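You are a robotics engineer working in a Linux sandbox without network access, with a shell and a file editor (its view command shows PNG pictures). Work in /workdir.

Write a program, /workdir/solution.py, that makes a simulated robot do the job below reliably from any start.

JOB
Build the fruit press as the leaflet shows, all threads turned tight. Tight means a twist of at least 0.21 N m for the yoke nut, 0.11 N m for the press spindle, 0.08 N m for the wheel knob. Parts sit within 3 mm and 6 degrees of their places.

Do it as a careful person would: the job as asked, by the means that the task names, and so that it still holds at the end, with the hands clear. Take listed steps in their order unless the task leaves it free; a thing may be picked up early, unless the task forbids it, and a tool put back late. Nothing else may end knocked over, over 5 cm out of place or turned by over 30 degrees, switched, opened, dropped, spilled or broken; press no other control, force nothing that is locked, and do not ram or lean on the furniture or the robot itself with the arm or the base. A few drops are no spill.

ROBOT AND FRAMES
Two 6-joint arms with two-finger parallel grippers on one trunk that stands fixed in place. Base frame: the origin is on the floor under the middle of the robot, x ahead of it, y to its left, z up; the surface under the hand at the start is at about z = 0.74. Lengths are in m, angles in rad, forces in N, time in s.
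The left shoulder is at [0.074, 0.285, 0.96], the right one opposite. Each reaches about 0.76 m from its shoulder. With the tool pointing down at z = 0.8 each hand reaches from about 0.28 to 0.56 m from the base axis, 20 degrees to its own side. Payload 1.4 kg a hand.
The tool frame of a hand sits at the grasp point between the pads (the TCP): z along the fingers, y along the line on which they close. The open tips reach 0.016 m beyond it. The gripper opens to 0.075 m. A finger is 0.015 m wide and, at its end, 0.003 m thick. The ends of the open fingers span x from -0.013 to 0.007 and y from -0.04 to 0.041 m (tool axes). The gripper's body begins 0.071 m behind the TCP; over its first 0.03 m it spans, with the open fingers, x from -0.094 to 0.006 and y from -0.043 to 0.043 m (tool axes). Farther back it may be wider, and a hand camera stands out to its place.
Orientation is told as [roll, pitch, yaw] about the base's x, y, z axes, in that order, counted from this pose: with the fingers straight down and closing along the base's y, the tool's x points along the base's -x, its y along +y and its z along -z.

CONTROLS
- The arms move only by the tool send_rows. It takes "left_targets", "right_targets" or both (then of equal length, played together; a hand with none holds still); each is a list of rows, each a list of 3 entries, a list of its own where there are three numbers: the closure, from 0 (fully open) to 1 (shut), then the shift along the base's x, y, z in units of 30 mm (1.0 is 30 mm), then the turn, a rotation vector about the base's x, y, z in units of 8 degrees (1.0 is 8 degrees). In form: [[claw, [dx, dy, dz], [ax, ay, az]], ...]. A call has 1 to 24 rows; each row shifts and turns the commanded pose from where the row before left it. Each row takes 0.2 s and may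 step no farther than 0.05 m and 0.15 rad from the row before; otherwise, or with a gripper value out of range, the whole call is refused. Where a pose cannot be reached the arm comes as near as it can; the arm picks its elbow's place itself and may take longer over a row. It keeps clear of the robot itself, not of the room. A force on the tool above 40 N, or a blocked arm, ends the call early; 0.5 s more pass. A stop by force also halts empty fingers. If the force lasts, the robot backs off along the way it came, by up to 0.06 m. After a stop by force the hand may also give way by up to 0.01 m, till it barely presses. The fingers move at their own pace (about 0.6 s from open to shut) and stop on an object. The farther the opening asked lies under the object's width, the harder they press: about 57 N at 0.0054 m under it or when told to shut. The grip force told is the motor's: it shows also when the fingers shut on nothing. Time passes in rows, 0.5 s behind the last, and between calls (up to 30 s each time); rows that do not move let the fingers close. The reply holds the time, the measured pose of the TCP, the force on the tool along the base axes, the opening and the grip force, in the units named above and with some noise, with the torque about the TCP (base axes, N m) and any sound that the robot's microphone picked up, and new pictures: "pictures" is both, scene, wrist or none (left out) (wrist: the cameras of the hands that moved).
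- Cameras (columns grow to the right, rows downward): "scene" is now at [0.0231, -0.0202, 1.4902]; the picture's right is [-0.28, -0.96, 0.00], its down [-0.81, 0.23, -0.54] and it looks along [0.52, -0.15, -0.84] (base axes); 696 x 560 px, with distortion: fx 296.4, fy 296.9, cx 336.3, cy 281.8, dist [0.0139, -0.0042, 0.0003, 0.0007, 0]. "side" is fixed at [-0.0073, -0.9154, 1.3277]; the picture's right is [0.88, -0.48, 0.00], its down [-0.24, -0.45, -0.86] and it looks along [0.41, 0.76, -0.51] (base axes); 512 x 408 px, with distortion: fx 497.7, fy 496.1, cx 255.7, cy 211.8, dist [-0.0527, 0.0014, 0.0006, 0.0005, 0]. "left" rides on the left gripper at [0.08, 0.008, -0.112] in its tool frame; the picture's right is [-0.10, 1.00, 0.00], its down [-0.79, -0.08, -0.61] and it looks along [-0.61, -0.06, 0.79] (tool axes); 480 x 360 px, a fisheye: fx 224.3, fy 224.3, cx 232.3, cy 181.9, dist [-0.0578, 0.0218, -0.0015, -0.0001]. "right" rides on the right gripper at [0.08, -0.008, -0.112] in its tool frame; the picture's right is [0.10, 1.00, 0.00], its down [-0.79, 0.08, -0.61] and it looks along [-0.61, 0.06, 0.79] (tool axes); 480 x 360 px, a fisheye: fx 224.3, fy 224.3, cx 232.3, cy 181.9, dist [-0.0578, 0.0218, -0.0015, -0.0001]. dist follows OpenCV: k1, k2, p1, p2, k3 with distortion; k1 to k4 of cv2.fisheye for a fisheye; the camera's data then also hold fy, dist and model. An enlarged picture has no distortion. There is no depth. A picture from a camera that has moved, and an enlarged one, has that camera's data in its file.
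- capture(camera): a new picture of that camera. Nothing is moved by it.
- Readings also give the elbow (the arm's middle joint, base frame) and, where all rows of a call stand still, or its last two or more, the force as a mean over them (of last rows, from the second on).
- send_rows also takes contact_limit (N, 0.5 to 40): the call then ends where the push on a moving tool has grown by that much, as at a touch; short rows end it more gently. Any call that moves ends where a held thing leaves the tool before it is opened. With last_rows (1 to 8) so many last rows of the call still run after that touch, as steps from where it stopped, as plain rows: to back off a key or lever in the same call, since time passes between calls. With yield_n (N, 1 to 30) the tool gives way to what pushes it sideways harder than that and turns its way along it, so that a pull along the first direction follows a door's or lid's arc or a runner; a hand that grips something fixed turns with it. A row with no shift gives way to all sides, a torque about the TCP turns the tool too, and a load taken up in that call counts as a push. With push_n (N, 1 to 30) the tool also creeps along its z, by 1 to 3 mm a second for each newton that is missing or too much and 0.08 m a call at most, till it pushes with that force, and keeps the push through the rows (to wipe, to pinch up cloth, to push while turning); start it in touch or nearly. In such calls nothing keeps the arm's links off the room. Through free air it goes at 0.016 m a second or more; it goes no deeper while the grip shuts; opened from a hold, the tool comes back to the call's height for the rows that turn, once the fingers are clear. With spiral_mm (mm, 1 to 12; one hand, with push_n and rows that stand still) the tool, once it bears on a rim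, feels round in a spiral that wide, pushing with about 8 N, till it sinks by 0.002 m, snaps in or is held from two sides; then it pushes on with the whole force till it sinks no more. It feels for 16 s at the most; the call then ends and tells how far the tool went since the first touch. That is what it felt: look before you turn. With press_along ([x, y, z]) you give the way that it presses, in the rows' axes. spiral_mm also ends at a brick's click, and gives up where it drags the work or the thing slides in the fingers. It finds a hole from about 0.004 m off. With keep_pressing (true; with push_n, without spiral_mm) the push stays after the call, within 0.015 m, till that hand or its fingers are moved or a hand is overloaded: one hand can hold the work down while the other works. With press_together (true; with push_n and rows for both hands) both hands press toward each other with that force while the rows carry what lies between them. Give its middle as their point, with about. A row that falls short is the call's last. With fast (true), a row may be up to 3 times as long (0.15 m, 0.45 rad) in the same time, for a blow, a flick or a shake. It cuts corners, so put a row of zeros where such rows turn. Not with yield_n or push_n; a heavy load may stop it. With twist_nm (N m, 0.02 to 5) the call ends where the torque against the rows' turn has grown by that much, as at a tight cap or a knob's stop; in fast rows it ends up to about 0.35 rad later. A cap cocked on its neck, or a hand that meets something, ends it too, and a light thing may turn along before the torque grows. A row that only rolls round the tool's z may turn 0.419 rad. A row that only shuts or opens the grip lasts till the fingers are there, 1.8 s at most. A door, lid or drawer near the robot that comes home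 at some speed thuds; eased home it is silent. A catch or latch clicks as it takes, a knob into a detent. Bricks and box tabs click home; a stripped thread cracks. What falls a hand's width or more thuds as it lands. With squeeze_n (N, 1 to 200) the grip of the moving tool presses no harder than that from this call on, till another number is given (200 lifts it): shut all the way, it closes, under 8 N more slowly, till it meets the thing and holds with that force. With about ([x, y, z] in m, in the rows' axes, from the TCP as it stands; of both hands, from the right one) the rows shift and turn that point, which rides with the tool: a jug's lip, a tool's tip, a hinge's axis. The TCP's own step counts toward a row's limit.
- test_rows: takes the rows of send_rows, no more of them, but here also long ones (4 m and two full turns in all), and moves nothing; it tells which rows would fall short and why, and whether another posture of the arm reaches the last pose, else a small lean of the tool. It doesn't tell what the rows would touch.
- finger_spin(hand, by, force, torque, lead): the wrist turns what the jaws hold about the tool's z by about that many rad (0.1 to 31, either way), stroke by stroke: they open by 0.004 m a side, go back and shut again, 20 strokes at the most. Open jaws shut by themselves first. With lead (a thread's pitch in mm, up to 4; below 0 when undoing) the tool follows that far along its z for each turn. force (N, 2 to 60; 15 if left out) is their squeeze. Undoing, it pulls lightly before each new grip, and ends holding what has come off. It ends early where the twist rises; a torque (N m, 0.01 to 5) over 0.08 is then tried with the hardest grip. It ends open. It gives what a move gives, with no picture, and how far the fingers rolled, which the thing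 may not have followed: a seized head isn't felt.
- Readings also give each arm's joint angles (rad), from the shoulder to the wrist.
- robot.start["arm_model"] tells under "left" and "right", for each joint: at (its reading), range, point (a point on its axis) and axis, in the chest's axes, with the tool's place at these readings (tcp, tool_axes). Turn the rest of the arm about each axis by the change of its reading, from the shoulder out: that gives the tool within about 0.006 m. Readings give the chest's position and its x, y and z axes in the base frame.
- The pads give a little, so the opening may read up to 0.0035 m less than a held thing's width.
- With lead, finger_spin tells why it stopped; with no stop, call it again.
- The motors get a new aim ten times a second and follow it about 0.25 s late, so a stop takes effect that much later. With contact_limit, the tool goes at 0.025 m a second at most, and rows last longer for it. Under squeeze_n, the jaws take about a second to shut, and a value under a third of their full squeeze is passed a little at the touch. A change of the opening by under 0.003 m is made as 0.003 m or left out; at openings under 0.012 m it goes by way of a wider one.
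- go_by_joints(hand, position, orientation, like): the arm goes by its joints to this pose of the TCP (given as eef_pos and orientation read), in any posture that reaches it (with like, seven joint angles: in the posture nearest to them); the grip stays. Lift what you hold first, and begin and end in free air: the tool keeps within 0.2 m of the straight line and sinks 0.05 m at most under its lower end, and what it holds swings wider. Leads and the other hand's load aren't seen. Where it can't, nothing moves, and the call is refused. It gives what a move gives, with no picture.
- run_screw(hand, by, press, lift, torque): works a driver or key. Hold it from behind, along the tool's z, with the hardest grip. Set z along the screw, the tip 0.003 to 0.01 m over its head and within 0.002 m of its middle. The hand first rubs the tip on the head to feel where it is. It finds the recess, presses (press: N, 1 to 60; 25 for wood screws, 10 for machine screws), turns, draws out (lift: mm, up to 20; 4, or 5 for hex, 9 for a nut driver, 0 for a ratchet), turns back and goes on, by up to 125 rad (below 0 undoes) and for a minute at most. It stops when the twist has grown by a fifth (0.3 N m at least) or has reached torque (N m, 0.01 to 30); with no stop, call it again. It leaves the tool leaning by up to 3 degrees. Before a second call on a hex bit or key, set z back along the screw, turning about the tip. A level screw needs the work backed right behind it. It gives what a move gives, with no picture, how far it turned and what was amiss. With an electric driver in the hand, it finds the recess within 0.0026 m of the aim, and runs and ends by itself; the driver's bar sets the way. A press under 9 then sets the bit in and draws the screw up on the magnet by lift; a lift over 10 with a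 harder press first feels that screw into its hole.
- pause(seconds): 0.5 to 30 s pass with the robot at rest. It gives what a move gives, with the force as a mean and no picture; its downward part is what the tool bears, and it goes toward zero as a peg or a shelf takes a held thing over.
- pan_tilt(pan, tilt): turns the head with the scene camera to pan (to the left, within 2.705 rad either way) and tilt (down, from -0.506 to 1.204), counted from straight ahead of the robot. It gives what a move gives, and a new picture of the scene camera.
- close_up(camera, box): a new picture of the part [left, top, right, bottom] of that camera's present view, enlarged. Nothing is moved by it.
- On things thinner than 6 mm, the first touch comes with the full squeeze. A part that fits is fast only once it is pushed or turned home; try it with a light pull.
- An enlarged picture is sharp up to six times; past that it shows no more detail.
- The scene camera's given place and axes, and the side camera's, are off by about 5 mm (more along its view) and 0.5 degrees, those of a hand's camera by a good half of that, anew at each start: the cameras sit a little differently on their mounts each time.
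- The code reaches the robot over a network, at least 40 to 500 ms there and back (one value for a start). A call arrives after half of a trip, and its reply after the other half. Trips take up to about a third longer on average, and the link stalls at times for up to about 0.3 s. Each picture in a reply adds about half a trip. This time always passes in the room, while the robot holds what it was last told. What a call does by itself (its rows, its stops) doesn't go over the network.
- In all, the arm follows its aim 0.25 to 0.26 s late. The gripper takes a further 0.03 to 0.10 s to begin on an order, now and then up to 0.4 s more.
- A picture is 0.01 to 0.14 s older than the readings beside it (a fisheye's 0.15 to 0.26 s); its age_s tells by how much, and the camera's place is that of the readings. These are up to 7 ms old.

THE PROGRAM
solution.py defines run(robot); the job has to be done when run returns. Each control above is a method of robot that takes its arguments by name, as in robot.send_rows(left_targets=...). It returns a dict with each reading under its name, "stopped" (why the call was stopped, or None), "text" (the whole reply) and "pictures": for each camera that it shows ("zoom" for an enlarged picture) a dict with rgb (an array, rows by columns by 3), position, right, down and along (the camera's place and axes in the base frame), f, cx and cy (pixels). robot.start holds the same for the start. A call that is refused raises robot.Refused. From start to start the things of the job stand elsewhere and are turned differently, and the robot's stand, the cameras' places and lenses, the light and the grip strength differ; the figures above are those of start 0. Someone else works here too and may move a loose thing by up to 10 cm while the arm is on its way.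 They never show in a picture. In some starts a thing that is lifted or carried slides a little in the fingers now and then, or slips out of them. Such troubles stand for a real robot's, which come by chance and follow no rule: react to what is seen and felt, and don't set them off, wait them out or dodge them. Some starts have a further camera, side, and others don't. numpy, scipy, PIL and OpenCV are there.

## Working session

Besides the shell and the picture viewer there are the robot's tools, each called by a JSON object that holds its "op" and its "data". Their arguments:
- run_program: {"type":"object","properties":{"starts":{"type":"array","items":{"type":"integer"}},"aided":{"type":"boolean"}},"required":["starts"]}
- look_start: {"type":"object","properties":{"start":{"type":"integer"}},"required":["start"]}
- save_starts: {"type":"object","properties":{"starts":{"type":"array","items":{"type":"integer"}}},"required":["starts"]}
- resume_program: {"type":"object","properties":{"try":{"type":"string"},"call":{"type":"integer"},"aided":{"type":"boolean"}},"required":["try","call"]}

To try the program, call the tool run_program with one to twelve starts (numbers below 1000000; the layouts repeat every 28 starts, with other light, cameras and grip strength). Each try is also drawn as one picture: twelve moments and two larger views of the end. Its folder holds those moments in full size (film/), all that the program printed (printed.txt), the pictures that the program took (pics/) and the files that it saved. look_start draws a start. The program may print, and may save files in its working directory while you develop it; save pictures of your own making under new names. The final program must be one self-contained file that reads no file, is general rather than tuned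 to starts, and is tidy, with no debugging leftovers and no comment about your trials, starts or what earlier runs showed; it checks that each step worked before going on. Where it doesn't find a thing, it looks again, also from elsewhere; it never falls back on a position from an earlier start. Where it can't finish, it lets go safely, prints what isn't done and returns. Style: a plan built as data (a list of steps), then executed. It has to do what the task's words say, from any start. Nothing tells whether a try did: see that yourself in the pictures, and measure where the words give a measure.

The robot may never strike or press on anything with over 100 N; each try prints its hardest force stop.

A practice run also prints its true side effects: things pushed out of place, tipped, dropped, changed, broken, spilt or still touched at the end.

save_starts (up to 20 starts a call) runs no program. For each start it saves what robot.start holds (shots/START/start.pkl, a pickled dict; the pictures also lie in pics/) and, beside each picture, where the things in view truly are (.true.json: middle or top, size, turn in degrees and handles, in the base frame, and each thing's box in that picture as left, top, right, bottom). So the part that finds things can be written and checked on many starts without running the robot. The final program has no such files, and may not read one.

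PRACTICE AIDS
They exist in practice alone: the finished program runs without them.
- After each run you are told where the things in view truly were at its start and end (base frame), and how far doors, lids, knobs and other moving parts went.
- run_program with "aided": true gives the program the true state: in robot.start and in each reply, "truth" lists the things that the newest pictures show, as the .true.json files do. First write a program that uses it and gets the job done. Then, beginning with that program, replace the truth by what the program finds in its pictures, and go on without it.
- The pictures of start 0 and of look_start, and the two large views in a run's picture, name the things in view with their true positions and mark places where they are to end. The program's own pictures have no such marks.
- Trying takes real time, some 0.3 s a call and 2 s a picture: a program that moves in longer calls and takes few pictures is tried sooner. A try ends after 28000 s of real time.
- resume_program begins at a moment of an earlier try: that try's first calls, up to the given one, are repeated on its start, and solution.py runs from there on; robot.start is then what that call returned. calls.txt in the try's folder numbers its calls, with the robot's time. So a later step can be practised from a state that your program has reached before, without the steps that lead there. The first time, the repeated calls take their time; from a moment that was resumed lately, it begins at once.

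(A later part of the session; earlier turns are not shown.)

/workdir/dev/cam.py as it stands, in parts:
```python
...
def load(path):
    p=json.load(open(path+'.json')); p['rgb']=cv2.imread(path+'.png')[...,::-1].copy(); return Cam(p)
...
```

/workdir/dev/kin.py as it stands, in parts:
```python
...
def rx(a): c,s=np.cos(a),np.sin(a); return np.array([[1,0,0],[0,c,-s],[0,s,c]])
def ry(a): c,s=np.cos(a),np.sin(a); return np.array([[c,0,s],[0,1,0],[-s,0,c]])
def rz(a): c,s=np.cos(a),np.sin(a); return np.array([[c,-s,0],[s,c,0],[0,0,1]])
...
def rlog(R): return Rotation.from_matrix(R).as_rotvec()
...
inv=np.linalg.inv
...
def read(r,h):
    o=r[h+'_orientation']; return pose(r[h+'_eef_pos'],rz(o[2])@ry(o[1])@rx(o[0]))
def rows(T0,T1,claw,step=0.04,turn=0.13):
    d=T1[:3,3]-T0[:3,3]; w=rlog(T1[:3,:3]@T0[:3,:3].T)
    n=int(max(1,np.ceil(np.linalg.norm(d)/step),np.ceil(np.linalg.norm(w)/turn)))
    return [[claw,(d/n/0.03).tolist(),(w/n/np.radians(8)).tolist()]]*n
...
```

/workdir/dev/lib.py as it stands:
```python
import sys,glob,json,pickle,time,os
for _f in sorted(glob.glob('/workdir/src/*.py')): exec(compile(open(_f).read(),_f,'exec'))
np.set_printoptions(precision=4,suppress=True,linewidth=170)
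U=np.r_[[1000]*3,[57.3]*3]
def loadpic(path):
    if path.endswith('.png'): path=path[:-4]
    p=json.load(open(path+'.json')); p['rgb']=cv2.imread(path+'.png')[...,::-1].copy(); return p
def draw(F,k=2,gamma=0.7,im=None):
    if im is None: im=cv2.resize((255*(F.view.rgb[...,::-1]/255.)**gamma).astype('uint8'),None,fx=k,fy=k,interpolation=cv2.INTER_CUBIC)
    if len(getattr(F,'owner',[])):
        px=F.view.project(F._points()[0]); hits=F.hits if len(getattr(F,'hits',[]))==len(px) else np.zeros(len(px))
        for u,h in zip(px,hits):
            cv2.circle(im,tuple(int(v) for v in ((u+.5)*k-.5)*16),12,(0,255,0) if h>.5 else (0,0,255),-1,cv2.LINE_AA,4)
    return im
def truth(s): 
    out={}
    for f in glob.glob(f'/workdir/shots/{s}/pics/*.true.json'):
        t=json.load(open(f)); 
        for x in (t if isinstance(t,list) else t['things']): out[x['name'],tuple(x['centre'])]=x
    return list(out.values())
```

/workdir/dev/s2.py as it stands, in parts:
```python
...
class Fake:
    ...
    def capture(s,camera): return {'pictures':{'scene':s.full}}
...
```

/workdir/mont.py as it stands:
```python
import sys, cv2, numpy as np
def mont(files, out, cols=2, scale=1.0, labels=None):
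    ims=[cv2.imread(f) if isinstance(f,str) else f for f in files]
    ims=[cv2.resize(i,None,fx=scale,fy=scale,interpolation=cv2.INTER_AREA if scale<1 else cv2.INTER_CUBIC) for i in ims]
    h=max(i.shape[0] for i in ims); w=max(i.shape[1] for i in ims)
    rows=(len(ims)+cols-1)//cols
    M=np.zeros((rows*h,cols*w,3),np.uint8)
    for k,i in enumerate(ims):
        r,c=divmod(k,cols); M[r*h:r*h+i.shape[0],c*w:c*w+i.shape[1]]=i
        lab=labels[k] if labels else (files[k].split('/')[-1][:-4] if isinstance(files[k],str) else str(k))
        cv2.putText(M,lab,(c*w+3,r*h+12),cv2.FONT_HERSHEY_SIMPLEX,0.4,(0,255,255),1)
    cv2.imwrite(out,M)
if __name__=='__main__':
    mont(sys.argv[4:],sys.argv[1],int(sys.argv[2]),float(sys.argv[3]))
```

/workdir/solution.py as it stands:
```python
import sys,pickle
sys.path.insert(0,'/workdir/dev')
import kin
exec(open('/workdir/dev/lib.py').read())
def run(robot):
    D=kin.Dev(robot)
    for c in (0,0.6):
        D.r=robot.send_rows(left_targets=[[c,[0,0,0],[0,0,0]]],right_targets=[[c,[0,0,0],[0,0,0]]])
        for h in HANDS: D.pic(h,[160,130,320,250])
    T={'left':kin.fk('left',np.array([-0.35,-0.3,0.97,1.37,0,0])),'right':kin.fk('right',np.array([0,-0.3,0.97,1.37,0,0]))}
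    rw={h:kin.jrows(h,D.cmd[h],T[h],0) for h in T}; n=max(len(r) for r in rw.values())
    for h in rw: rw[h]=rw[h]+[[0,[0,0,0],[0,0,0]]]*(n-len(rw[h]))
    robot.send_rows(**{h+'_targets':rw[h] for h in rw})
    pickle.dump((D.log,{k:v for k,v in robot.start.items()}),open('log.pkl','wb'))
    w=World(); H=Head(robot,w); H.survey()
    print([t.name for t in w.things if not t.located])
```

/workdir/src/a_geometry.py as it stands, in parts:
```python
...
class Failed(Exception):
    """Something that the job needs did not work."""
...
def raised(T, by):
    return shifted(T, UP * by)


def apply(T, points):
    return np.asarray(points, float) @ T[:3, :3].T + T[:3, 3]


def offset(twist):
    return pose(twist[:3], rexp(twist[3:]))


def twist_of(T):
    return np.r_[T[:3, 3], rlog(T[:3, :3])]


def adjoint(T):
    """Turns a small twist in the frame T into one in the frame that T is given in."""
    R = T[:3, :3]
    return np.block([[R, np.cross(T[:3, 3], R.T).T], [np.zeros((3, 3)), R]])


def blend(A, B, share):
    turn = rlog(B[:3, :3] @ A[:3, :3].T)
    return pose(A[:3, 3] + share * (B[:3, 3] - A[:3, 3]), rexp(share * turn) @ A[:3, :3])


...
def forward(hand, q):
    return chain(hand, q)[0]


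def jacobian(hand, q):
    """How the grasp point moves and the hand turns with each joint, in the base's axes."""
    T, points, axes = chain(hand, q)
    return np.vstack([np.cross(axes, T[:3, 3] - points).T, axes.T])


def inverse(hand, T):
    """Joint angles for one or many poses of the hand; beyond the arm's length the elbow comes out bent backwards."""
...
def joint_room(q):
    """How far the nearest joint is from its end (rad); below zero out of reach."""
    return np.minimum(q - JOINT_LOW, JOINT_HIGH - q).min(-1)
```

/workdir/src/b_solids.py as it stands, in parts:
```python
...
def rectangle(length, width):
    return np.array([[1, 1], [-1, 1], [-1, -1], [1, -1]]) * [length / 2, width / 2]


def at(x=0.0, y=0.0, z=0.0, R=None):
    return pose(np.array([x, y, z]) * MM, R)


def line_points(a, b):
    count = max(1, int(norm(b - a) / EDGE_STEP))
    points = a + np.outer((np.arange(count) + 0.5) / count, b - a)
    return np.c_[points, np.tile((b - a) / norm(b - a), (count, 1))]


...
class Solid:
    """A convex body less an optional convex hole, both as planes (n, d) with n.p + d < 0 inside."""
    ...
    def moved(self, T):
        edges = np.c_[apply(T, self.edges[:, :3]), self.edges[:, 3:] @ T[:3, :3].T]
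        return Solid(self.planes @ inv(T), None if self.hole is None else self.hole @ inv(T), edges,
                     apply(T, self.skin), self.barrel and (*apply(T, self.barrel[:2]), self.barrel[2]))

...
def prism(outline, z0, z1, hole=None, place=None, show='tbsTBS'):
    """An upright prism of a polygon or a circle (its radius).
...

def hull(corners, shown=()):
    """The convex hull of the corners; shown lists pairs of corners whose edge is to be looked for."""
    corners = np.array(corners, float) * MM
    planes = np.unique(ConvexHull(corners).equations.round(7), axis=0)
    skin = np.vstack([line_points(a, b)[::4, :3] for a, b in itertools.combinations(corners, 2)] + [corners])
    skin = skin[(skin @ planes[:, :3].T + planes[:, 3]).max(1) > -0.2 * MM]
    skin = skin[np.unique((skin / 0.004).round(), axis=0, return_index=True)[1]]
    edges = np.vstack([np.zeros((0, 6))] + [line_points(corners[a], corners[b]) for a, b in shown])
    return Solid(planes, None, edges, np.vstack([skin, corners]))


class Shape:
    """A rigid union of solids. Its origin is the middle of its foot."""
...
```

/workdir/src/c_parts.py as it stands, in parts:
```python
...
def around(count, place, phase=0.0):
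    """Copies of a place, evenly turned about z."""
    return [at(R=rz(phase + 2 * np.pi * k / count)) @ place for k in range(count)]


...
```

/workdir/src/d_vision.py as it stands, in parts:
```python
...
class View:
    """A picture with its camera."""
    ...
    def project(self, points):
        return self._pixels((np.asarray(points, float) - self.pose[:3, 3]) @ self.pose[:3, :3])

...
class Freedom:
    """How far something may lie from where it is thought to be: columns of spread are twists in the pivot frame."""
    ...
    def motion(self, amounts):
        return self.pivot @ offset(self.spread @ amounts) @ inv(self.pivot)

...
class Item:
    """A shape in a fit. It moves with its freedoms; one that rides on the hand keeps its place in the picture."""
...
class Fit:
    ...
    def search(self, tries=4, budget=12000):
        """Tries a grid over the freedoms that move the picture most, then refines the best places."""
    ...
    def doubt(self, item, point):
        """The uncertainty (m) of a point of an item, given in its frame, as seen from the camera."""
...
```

```bash
cd /workdir && cat runs/010_start0/solution.py | tail -42; cat dev/f3.py; cd dev; python3 f3.py | head -50
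```

```text
def both(D,T,**k):
    rw={h:jrows(h,D.cmd[h],T[h],0) for h in T}
    n=max(len(r) for r in rw.values())
    for h in rw: rw[h]=rw[h]+[[0,[0,0,0],[0,0,0]]]*(n-len(rw[h]))
    for i in range(0,n,24):
        D.r=D.robot.send_rows(**{h+'_targets':rw[h][i:i+24] for h in rw},**k)
        if D.r['stopped']: print('STOP',D.r['stopped'])
    for h in T: D.cmd[h]=T[h].copy()
    rec(D,n)
def rec(D,n): D.mv.append(dict(n=n,cmd={h:D.cmd[h].copy() for h in SH},r={k:v for k,v in D.r.items() if k not in('pictures','text','arm_model','truth')}))
def run(robot):
    D=Dev(robot); D.mv=[]; rec(D,0); rng=np.random.default_rng(1)
    tr=robot.start['truth']; base=np.array([t for t in tr if 'press base' in str(t)][0]['centre']); base[2]=0.76
    for az,r,z,tilt in((0.3,0.36,0.98,0),(0.1,0.5,0.97,30),(0.0,0.30,0.96,5)):
        q={h:ik(h,pose(SH[h]*[1,1,0]+[r*np.cos(az),(-1 if h=='left' else 1)*r*np.sin(az),z],rz((-1 if h=='left' else 1)*az)@ry(-np.radians(tilt)))) for h in SH}
        both(D,{h:fk(h,q[h]) for h in SH})
        D.r=robot.pause(seconds=2); rec(D,0)
        d={h:np.zeros(6) for h in SH}
        for i in range(45):
            for h in SH:
                while True:
                    e=0.8*d[h]+rng.normal(size=6)*rng.choice([0.006,0.015,0.03])*[1,.7,.7,1.5,1.5,1.5]
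                    if margin(h,fk(h,q[h]+e))>0.02 and fk(h,q[h]+e)[2,3]>0.945: break
                d[h]=e
            both(D,{h:fk(h,q[h]+d[h]) for h in SH})
            if i%15==7: D.r=robot.pause(seconds=1); rec(D,0)
    park={'left':fk('left',np.array([0.1,-0.3,0.97,1.37,0,0])),'right':fk('right',np.array([-0.3,-0.3,0.97,1.37,0,0]))}
    both(D,park)
    for h in SH:
        k=0
        while k<16:
            tgt=base+([0.0,0.1,0] if h=='left' else [-0.08,-0.08,0])+rng.normal(size=3)*[.05,.05,0]
            T=viewpose(h,tgt,rng.uniform(.30,.38),rng.uniform(0,45),rng.uniform(-70,70))
            if margin(h,T)<0.08 or T[2,3]<0.96: continue
            k+=1
            both(D,{h:T}); D.pic(h); D.log[-1]['mv']=len(D.mv)-1
            if k%4==0:
                q=ik(h,T)
                for s in(1,-1):
                    both(D,{h:fk(h,q+s*0.05*np.array([1,-1,1,1,1,1]))}); both(D,{h:T}); D.pic(h); D.log[-1]['mv']=len(D.mv)-1
        both(D,{h:park[h]})
    D.save(); pickle.dump((D.mv,tr),open('mv.pkl','wb'))
from kin import *
import pickle
from scipy.optimize import least_squares
def J(h,q):
    T=fk(h,q); return np.array([(fk(h,q+d)[:3,3]-T[:3,3])/1e-5 for d in np.eye(6)*1e-5]).T
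allr=[]
for s in range(4):
  mv,tr=pickle.load(open(f'../runs/010_start{s}/mv.pkl','rb'))
  for h in SH:
    if (s,h)==(1,'left'): continue
    C=np.array([ik(h,m['cmd'][h]) for m in mv]); Q=np.array([myq(h,m['r'][h+'_joint angles']) for m in mv]); Q2=np.array([ik(h,read(m['r'],h)) for m in mv])
    idx=np.array([i for i in np.r_[3:50,53:100,103:150] if mv[i]['n']])
    U=C[idx]-Q[idx-1]; L=C[idx]-Q[idx]; res=np.zeros_like(L); P=[]
    for j in range(6):
        f=lambda p: p[0]+p[1]*np.tanh((U[:,j]-p[0])/p[1]*p[2])-L[:,j]
        r=least_squares(f,[0,.01,1]); res[:,j]=r.fun; P.append(r.x)
    P=np.array(P); cart=np.array([J(h,Q[i])@r for i,r in zip(idx,res)])
    print(s,h,'off',(P[:,0]*1e3).round(1),'band',(P[:,1]*1e3).round(1),'slope',P[:,2].round(1),'res',(res.std(0)*1e3).round(1),'cart',(cart.std(0)*1e3).round(2))
    allr.append(np.c_[res,np.r_[res[:1],res[:-1]],C[idx]-C[idx-1]])
A=np.vstack(allr); print(np.corrcoef(A.T)[:6].round(2))
0 left off [-0.7 -1.1 -3.3  1.2 -0.7  0.4] band [ 5.4 15.7 10.9  8.1  6.4  6. ] slope [0.5 1.1 0.8 0.6 0.6 0.5] res [1.8 2.4 2.9 3.2 2.1 2.1] cart [0.72 0.73 1.01]
0 right off [-0.4  0.7 -2.6  0.4  0.5 -0.3] band [ 4.5 14.1 10.4  7.9  6.8  7.7] slope [0.7 1.  0.9 0.9 0.9 0.5] res [1.7 2.3 2.9 3.3 2.  2.3] cart [0.6  0.6  0.99]
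1 right off [ 0.3 -1.4 -1.6 -2.3 -0.9 -0.8] band [ 4.7 15.1 13.6  8.9  7.7  7.6] slope [0.9 1.  0.8 0.5 0.7 0.6] res [2.3 3.  5.  4.  2.1 2.9] cart [0.98 0.9  1.27]
2 left off [-0.9  0.9 -5.8  2.1  0.2  0.3] band [ 4.5 14.9  8.5  6.3  6.2  6.1] slope [0.6 1.  1.  0.8 0.8 0.7] res [2.4 2.8 4.6 4.  2.  2.6] cart [0.91 0.96 1.07]
2 right off [-0.5  0.  -2.1 -0.3 -0.1  0.7] band [ 5.7 14.1 13.5  9.2  6.2  6.5] slope [0.5 1.  0.9 0.6 0.8 0.6] res [2.8 3.1 5.2 5.  2.4 3. ] cart [1.13 1.06 1.19]
3 left off [-0.1 -1.6 -1.9 -1.5 -1.5  0.5] band [ 5.3 13.7 10.7  8.8  7.9  5.2] slope [0.5 1.  0.9 0.5 0.6 0.7] res [2.  2.5 3.8 4.3 2.3 2.3] cart [0.74 0.68 1.02]
3 right off [-0.  -0.5 -1.2 -1.  -0.4  0.2] band [ 5.2 16.1 12.8  7.6  6.1  6.4] slope [0.9 1.  0.8 0.8 0.8 0.7] res [1.9 2.3 3.4 3.6 2.1 2.3] cart [0.76 0.76 1.05]
[[ 1.    0.03 -0.02 -0.01 -0.33 -0.51  0.29  0.   -0.02  0.02 -0.06 -0.27  0.09 -0.02 -0.02 -0.04 -0.01  0.01]
 [ 0.03  1.   -0.44  0.31  0.01 -0.02  0.05  0.16 -0.23  0.06 -0.06 -0.09  0.06  0.01 -0.08 -0.   -0.04  0.08]
 [-0.02 -0.44  1.   -0.57 -0.02  0.02 -0.03 -0.17  0.28 -0.16  0.07  0.03 -0.05 -0.02  0.1   0.07  0.02  0.03]
 [-0.01  0.31 -0.57  1.    0.03 -0.01  0.04  0.02 -0.21  0.2  -0.06 -0.03 -0.03 -0.03 -0.04  0.02 -0.03 -0.03]
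 [-0.33  0.01 -0.02  0.03  1.    0.27 -0.03  0.03 -0.01 -0.01  0.02  0.03  0.01 -0.02  0.04  0.11 -0.02 -0.05]
 [-0.51 -0.02  0.02 -0.01  0.27  1.   -0.28 -0.   -0.    0.    0.    0.21 -0.02 -0.04  0.    0.06 -0.11  0.03]]
```

```bash
cd /workdir && cat > src/h_arm.py <<'EOF'


# ---------------------------------------------------------------- the hand

PAD = np.array([0.5, 0, -10]) * MM      # the middle of the pads
WIDEST = 75 * MM
FINGER_SECTIONS = ((-16, 4, 2.8), (0, 17, 5), (12, 29, 8), (30, 47, 14), (62, 95, 24))     # z, back edge, thickness
FINGER_OUTLINE = np.array([(35, 0, 28), (25.1, 0, 14), (17.8, 0, 2), (9.2, 0, -8), (4, 0, -13.6), (-7, 0, -13.6),
                           (-7, 2.7, -13.6), (-7, 3.7, -8), (-7, 5, -1), (-7, 6.2, 6), (-7, 7.7, 14), (-7, 11.9, 24)])


def finger_shape(side):
    return Shape([hull([(x, side * y, z) for z, back, thickness in pair for x in (-7, back) for y in (0, thickness)])
                  for pair in zip(FINGER_SECTIONS, FINGER_SECTIONS[1:])])


FINGERS = {side: finger_shape(side) for side in (-1, 1)}
FINGER_TIPS = {side: Shape(FINGERS[side].solids[:1]).cloud(2.5 * MM) for side in (-1, 1)}
FINGER_BACKS = {side: Shape(FINGERS[side].solids[1:]).cloud(6 * MM) for side in (-1, 1)}
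PALM = Shape([prism(rectangle(100, 86), 62, 87, place=at(44), show=''), prism(30, 87, 190, place=at(44), show='')])
PALM_CLOUD = np.vstack([PALM.cloud(9 * MM), Shape([prism(rectangle(34, 44), 108, 140, place=at(-86))]).cloud(7 * MM)])


def hand_clouds(opening):
    """Points on the fingertips, and on the rest of the hand."""
    tips, backs = (np.vstack([cloud[side] + [0, side * opening / 2, 0] for side in cloud])
                   for cloud in (FINGER_TIPS, FINGER_BACKS))
    return tips, np.vstack([backs, PALM_CLOUD])


# ---------------------------------------------------------------- an arm

class Calibration:
    """Where a hand truly is at given motor angles: a Kalman filter on the arm's errors, fed by the hand's camera."""
    OFFSET, PLAY, SCALE, DRIFT, STAND, TOOL = (slice(6 * k, 6 * k + 6) for k in range(6))
    MIDDLE, PIVOT = np.array([0, 0.3, 1.5, 1.2, 0, 0]), pose((0.45, -0.1, TABLE_Z))
    WANDER = np.array([2, 2.5, 3, 4, 4, 4]) * 1e-3

    def __init__(self, hand):
        self.hand, self.last, self.looks = hand, self.MIDDLE, 0
        self.errors = np.zeros(36)
        self.errors[self.PLAY] = -0.004
        self.covariance = np.diag(np.r_[np.array([1.2, 1.2, 1.5, 2.5, 2.5, 2.5]) * DEG, [0.004] * 6, [0.008] * 6,
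                                        self.WANDER, doubt((6, 6, 1.5), (0.1, 0.1, 0.5)), doubt(1, 0.3)] ** 2)

    def _stand(self):
        return self.PIVOT @ offset(self.errors[self.STAND]) @ inv(self.PIVOT)

    def _true(self, joints):
        e = self.errors
        return joints + e[self.OFFSET] + e[self.DRIFT] + e[self.SCALE] * (joints - self.MIDDLE)

    def pose_at(self, joints):
        return self._stand() @ forward(self.hand, self._true(joints)) @ offset(self.errors[self.TOOL])

    def joints_for(self, T):
        true = inverse(self.hand, inv(self._stand()) @ T @ inv(offset(self.errors[self.TOOL])))
        return true - (self._true(true) - true) / (1 + self.errors[self.SCALE])

    def freedom(self, motors, sides):
        """Readies the filter for a picture; gives how far the hand may be from where it is thought to be."""
        kept = np.ones(36)
        kept[self.DRIFT] = 0.9 * np.exp(-norm(motors - self.last) / 0.6)
        self.errors, self.covariance, self.last = self.errors * kept, self.covariance * np.outer(kept, kept), motors
        self.covariance[self.DRIFT, self.DRIFT] += np.diag(self.WANDER ** 2 * (1 - kept[self.DRIFT] ** 2))
        joints = motors + self.errors[self.PLAY] * sides
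        T = self.pose_at(joints)
        J = np.kron(np.eye(2), T[:3, :3].T) @ jacobian(self.hand, self._true(joints))
        self._rates = np.hstack([J, J * sides, J * (joints - self.MIDDLE), J, adjoint(inv(T) @ self.PIVOT), np.eye(6)])
        return Freedom(T, np.linalg.cholesky(self._rates @ self.covariance @ self._rates.T
                                             + np.diag(doubt(0.1, 0.03) ** 2)))

    def learn(self, sides, free, amounts, covariance):
        """Takes in the fit of the freedom that was given out last."""
        gain = self.covariance @ self._rates.T @ inv(free.spread).T
        seen = free.motion(amounts) @ free.pivot
        for _ in range(2):
            miss = twist_of(inv(self.pose_at(self.last + self.errors[self.PLAY] * sides)) @ seen)
            self.errors = self.errors + gain @ np.linalg.solve(free.spread, miss)
        self.covariance = self.covariance - gain @ (np.eye(6) - covariance) @ gain.T
        self.looks += 1


class Blocked(Failed):
    """A move ended early."""


class Arm:
    """Moves one arm. Friction and play make each joint trail its command on the side it last moved from."""
    FRICTION = np.array([5, 15, 12, 9, 7, 7]) * 1e-3        # rad
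    STIFFNESS = np.array([80, 80, 80, 10, 10, 10])          # N m / rad
    BACK_OFF = np.array([6, 8, 8, 10, 10, 10]) * 1e-3       # rad

    def __init__(self, robot, hand):
        self.robot, self.hand, self.calibration = robot, hand, Calibration(hand)
        self.sides, self.closure, self.parked = np.zeros(6), 0.0, False
        self.held = self.hold = self.held_width = None      # the thing in the hand, its pose there, its width
        self.take(robot.start)
        self.aim, self.target = forward(hand, self.motors), self.joints
        self.lens = View(robot.start['pictures'][hand])
        self.mount = inv(self.aim) @ self.lens.pose

    def take(self, reply):
        roll, pitch, yaw = reply[f'{self.hand}_orientation']
        self.motors = inverse(self.hand, pose(reply[f'{self.hand}_eef_pos'], rz(yaw) @ ry(pitch) @ rx(roll)))
        self.opening = reply[f'{self.hand}_width']
        self.force, self.moment = (np.array(reply[f'{self.hand}_{name}']) for name in ('force', 'moment'))
        return reply

    @property
    def play(self):
        return self.calibration.errors[Calibration.PLAY]

    @property
    def joints(self):
        return self.motors + self.play * self.sides

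    @property
    def pose(self):
        return self.calibration.pose_at(self.joints)

    def joints_for(self, T):
        return self.calibration.joints_for(T)

    def _rows(self, command, fast):
        """The rows from the present aim to the pose at these motor angles."""
        goal = forward(self.hand, np.clip(command, JOINT_LOW - [0, 0, 0.1, 0, 0, 0], JOINT_HIGH))
        shift, turn = goal[:3, 3] - self.aim[:3, 3], rlog(goal[:3, :3] @ self.aim[:3, :3].T)
        count = int(max(norm(shift) / 0.0495, norm(turn) / 0.149) / (3 if fast else 1)) + 1
        self.aim = goal
        return [[self.closure, (shift / count / 0.03).tolist(), (turn / count / (8 * DEG)).tolist()]] * count

    def _command(self, joints, lead=0.0):
        return joints + (self.FRICTION - self.play) * self.sides + lead

    def _send(self, rows, **options):
        for first in range(0, len(rows), 24):
            reply = self.take(self.robot.send_rows(**{f'{self.hand}_targets': rows[first:first + 24]}, **options))
            if reply['stopped']:
                self.resume(1.0)
                raise Blocked(f"the {self.hand} arm {reply['stopped']}")

    def resume(self, share):
        """After a move through free air: takes the place where the arm came to rest as that of its command."""
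        self.aim = blend(self.aim, forward(self.hand, self._command(self.joints)), share)
        self.target = self.joints

    def follow(self, path, exact=True, lead=0.0, still=0, **options):
        """Goes through these joint angles. lead is added to the commands, for a force to be borne."""
        rows, self.parked = [], False
        for joints in path:
            sides = np.where((joints - self.target) * self.sides < -0.002, -self.sides, self.sides)
            sides = np.where(sides == 0, np.sign(joints - self.target), sides)
            turned, self.sides = (sides != self.sides).any(), sides
            if turned and exact:
                rows += self._rows(self._command(self.target, lead), options.get('fast'))
            rows += self._rows(self._command(joints, lead), options.get('fast'))
            self.target = joints
        self._send(rows + [[self.closure, [0, 0, 0], [0, 0, 0]]] * still, **options)

    def straight(self, T, step=0.02):
        """The joint angles along a straight way from the last target to T."""
        start = self.calibration.pose_at(self.target)
        twist = twist_of(inv(start) @ T)
        count = int(max(norm(twist[:3]) / step, norm(twist[3:]) / 0.1)) + 1
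        path = self.joints_for(np.array([blend(start, T, (k + 1) / count) for k in range(count)]))
        if joint_room(path).min() < -0.05:
            raise Failed(f'the {self.hand} arm does not reach that far')
        return list(path)

    def run_up(self, T):
        """The last two steps to T, such that each joint arrives the way it will go on when the hand is lowered."""
        joints = self.joints_for(T)
        onward = self.joints_for(raised(T, -0.01)) - joints
        sides = np.where(np.abs(onward) > 0.002, np.sign(onward), [1, 1, 1, -1, -1, 1])
        return [joints - sides * self.BACK_OFF, joints]

    def settle(self, T, point=PAD, tolerance=1.5 * MM, tries=2):
        """Brings the hand to T, which is near and in free air, till a point of the hand is within the tolerance."""
        for _ in range(tries):
            self.follow(self.straight(T)[:-1] + self.run_up(T), still=1)
            miss = norm(apply(self.pose, point) - apply(T, point))
            self.resume(0.5 if miss < 2 * MM else 0.9)
            if miss < tolerance:
                break
        return miss

    def set_opening(self, opening):
        """Takes effect with the next move."""
        self.closure = float(np.clip(1 - opening / WIDEST, 0, 1))

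    def jaws(self, opening):
        self.set_opening(opening)
        self._send([[self.closure, [0, 0, 0], [0, 0, 0]]])

    def screens(self):
        """The hand itself, which hides a part of its camera's view."""
        T = self.pose
        return [Item(PALM, T, rides=True)] + [Item(FINGERS[side], T @ pose((0, side * self.opening / 2, 0)), rides=True)
                                              for side in FINGERS]

    def picture(self, points=None, least=100):
        """A picture of the hand's camera: the whole, or enlarged to hold these points and the least px around."""
        if points is None:
            view = View(self.take(self.robot.capture(camera=self.hand))['pictures'][self.hand])
        else:
            self.lens.pose = self.pose @ self.mount
            pixels = self.lens.project(points)
            low, high = pixels.min(0) - 8, pixels.max(0) + 8
            half = np.clip((high - low).max() / 2, least / 2, 100)
            middle = np.clip((low + high) / 2, self.lens.centre - (165, 150) + half, self.lens.centre + (165, 150) - half)
            box = np.r_[middle - half, middle + half].tolist()
            view = View(self.take(self.robot.close_up(camera=self.hand, box=box))['pictures']['zoom'])
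        view.pose = self.pose @ self.mount
        return view

    def find_fingers(self):
        """Measures how the camera sits on the hand, by the outline of the fingers; true where that worked."""
        self.jaws(0.055)
        view = self.picture(np.array([apply(self.pose, (0, side * 0.035, 0)) for side in FINGERS]), 135)
        outlines = [Item(Shape([wire((FINGER_OUTLINE + [0, self.opening / MM / 2, 0]) * [1, side, 1])]), self.pose)
                    for side in FINGERS]
        camera = freedom(view.pose, (2, 2, 3), 0.2)
        fit = Fit(view, outlines, camera).search()
        if min(item.match for item in outlines) < 0.6:
            return False
        self.mount = inv(self.pose) @ fit.moved(camera) @ view.pose
        return True
EOF
python3 - <<'EOF'
import re
p='/workdir/src/b_solids.py'; s=open(p).read()
s=s.replace('''def hull(corners, shown=()):
    """The convex hull of the corners; shown lists pairs of corners whose edge is to be looked for."""
''','''def hull(corners):
    """The convex hull of the corners, with no edges to look for."""
''').replace('''    edges = np.vstack([np.zeros((0, 6))] + [line_points(corners[a], corners[b]) for a, b in shown])
    return Solid(planes, None, edges, np.vstack([skin, corners]))
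''','''    return Solid(planes, None, np.zeros((0, 6)), np.vstack([skin, corners]))


def wire(corners):
    """A line through the corners that shows in pictures and hides nothing."""
    edges = np.vstack([line_points(a * MM, b * MM) for a, b in zip(corners, corners[1:])])
    return Solid(np.array([[0.0, 0, 0, 1]]), None, edges, edges[:, :3])
''')
open(p,'w').write(s)
EOF
cd dev; cat e1.py truthw.py; cat > h1.py <<'EOF'
from lib import *
import kin
# finger calibration from single pictures
for s in range(12,20):
    L,st=pickle.load(open(f'../runs/011_start{s}/log.pkl','rb')); out={}
    for e in L:
        h=e['cam']; v=View(e['pic']); v.pose=inv(kin.read(e['r'],h))@v.pose; w=e['r'][h+'_width']
        it=[Item(Shape([wire((FINGER_OUTLINE+[0,w/MM/2,0])*[1,side,1])]),np.eye(4)) for side in FINGERS]
        c=freedom(v.pose,(2,2,3),.2); F=Fit(v,it,c).search()
        out.setdefault(h,[]).append(f"{(c.spread@F.amounts*U)[:3].round(1)} {it[0].match:.2f} {it[1].match:.2f}")
    print(s,out)
print(len(PALM_CLOUD),[len(c) for c in hand_clouds(.03)])
EOF
export OMP_NUM_THREADS=1 OPENBLAS_NUM_THREADS=1; time python3 h1.py
```

```text
from truthw import *
from cam import MOUNT
import kin,time,sys
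s=int(sys.argv[1])
mv,tr=pickle.load(open(f'../runs/010_start{s}/mv.pkl','rb')); O=world_from_truth(tr)
L=pickle.load(open(f'../runs/010_start{s}/log.pkl','rb')); out=[]; last={}
for e in L:
    h=e['cam']; v=View(e['pic']); R=v.pose.copy(); hand=R@inv(MOUNT[h]); res=[]
    for guess in [np.eye(4)]+([last[h]] if h in last else []):
        v.pose=hand@guess@MOUNT[h]; items=[Item(SHP[n],T) for n,T in O.values()]; scr=[Item(gripper(.075),v.pose@inv(MOUNT[h]),rides=True)]
        F=Fit(v,items,freedom(v.pose@inv(MOUNT[h])@pose(WRIST+[0,0,.05]),0.5,3),scr).search(6,30000); T=F.moved(F.camera)@v.pose
        v.pose=T; scr=[Item(gripper(.075),v.pose@inv(MOUNT[h]),rides=True)]
        F=Fit(v,items,freedom(T,5,2),scr).refine((8,6,4,3,2,2)); res.append((F.hits.mean(),F.moved(F.camera)@T,F))
    m,T,F=max(res,key=lambda r:r[0]); E=inv(hand)@T@inv(MOUNT[h])
    if m>.5: last[h]=E
    out.append(dict(h=h,T=T,R=R,m=m,r=e['r'],cmd=e['cmd'],mv=e['mv'],n=len(F.hits),doubt=F.doubt(items[0],[0,0,0])))
    if s==0: print(h,round(m,2),len(F.hits),(twist_of(E)*np.r_[[1000]*3,[57.3]*3]).round(1))
pickle.dump(out,open(f'e1_{s}.pkl','wb')); print(s,np.array([o['m'] for o in out]).round(2))
from shapes_p import *
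import pickle
PB,OB,_=pickle.load(open('/workdir/dev/ba1.pkl','rb'))
PB['sieve']['dot']=1.5; PB['hoop']['h']=15; PB['hoop']['t']=12
SHP={n:build(n,p) for n,p in PB.items()}
def world_from_truth(tr):
    O={};k=0;st=[]
    for t in tr:
        c=t['centre']; y=np.radians(t['yaw']); n=t['name']
        if n=='press base': O['base']=('base',flat(c[0],c[1],y+0)@at(0,12.5)) if abs(wrap(y+np.pi/2))<1.5 else None
        if n=='sieve base': O['sieve']=('sieve',flat(c[0],c[1],y))
        if n=='top hoop': O['hoop']=('hoop',flat(c[0],c[1],y))
        if n=='press block': O['block']=('block',flat(c[0],c[1]))
        if n=='thrust cap': O['cap']=('cap',flat(c[0],c[1]))
        if n=='press yoke': O['yoke']=('yoke',flat(c[0],c[1],y))
        if n=='beech stave': O[f'stave{k}']=('stave',flat(c[0],c[1],y,.748)); k+=1; st.append(c); ys=y
    if k==10: O['rack']=('rack',flat(*np.mean(st,0)[:2],ys))
    return O
if __name__=='__main__':
    mv,tr=pickle.load(open('../runs/010_start0/mv.pkl','rb')); O=world_from_truth(tr)
    for n in O: print(n,(O[n][1][:3,3]-OB[n][1][:3,3])*1000,np.degrees(yaw_of(O[n][1])),np.degrees(yaw_of(OB[n][1])))
    for s in PB: print(s,{k:round(float(v),1) for k,v in PB[s].items()})
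12 {'left': ['[ 2.1 -0.8 -2.2] 0.94 0.81', '[ 2.1 -0.7 -1.4] 0.87 0.74'], 'right': ['[ 0.1 -0.3  3.2] 0.59 0.86', '[ 0.1 -0.8  4.5] 0.56 0.81']}
13 {'left': ['[-0.7 -1.1  2.5] 0.89 0.82', '[-1.3 -1.1  2.5] 0.79 0.66'], 'right': ['[ 0.9  3.6 -2.5] 0.89 0.91', '[ 0.7  3.  -1.7] 0.74 0.76']}
14 {'left': ['[-0.3  0.5 -3.6] 0.91 0.89', '[-0.6  0.5 -3.2] 0.86 0.74'], 'right': ['[ 2.   2.1 -2.1] 0.92 0.92', '[ 1.7  1.7 -1.8] 0.70 0.81']}
15 {'left': ['[0.9 1.2 2.8] 0.87 0.87', '[0.9 1.5 2.7] 0.76 0.71'], 'right': ['[2.6 1.4 3. ] 0.91 0.92', '[2.5 1.  3.2] 0.75 0.81']}
16 {'left': ['[0.1 0.6 0.6] 0.92 0.78', '[-0.3  0.8  1.2] 0.82 0.64'], 'right': ['[-1.8  1.2 -1.8] 0.80 0.88', '[-1.9  1.2 -0.4] 0.69 0.75']}
17 {'left': ['[ 2.8 -4.2 -1.7] 0.87 0.80', '[ 2.3 -4.2 -1.7] 0.85 0.66'], 'right': ['[-1.1 -0.5  2. ] 0.80 0.89', '[-0.9 -0.7  2.3] 0.75 0.84']}
18 {'left': ['[-1.6  0.4 -1.8] 0.91 0.85', '[-1.9  0.1 -1.1] 0.84 0.71'], 'right': ['[ 3.1  1.1 -6.2] 0.92 0.87', '[ 3.3  0.8 -5.3] 0.72 0.75']}
19 {'left': ['[-2.1  4.1 -0.2] 0.87 0.87', '[-1.9  3.9  0.7] 0.77 0.68'], 'right': ['[-2.3  3.6  0.6] 0.80 0.84', '[-2.5  3.5  1.3] 0.69 0.87']}
1276 [216, 2292]
real	0m2.414s
user	0m2.099s
sys	0m0.165s
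```

```bash
cd /workdir/dev && export OMP_NUM_THREADS=1 OPENBLAS_NUM_THREADS=1 && sed -i 's/self.jaws(0.055)/self.jaws(0.07)/; s/< 0.6:\n            return False/XX/' ../src/h_arm.py && sed -i 's/if min(item.match for item in outlines) < 0.6:/if min(item.match for item in outlines) < 0.55:/; s/side \* 0.035, 0)) for side in FINGERS\]), 135)/side * 0.04, 0)) for side in FINGERS]), 150)/' ../src/h_arm.py && python3 s2.py 011_start12 011_start17 011_start14 && cd .. && python3 mont.py v/a.png 1 0.62 v/s12.png v/s17.png v/s14.png
```

```text
011_start12 6.6 missing ['hoop', 'hand wheel'] match 85 93 68 0 89 89 75 0 90 80 80 84 53 78 66 65 59 65 76 71 70 69 77 yaw -50 err [-4. -2.] 2.0 [array([122., 151.]), array([691., 556.])]
011_start17 6.6 missing ['rack', 'hoop', 'thrust cap', 'first nut', 'second nut', 'stave 1', 'stave 2', 'stave 3', 'stave 4', 'stave 5', 'stave 6', 'stave 7', 'stave 8', 'stave 9', 'stave 10'] match 84 0 66 0 90 92 68 70 0 0 0 83 56 0 0 0 0 0 0 0 0 0 0 yaw -109 err [ 4. -7.] 2.0 [array([ 82., 175.]), array([691., 556.])]
011_start14 5.8 missing ['rack', 'hoop', 'stave 1', 'stave 2', 'stave 3', 'stave 4', 'stave 5', 'stave 6', 'stave 7', 'stave 8', 'stave 9', 'stave 10'] match 83 0 65 0 92 93 71 71 90 70 71 86 54 0 0 0 0 0 0 0 0 0 0 yaw -109 err [-8.  2.] 2.0 [array([134., 227.]), array([654., 556.])]
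```

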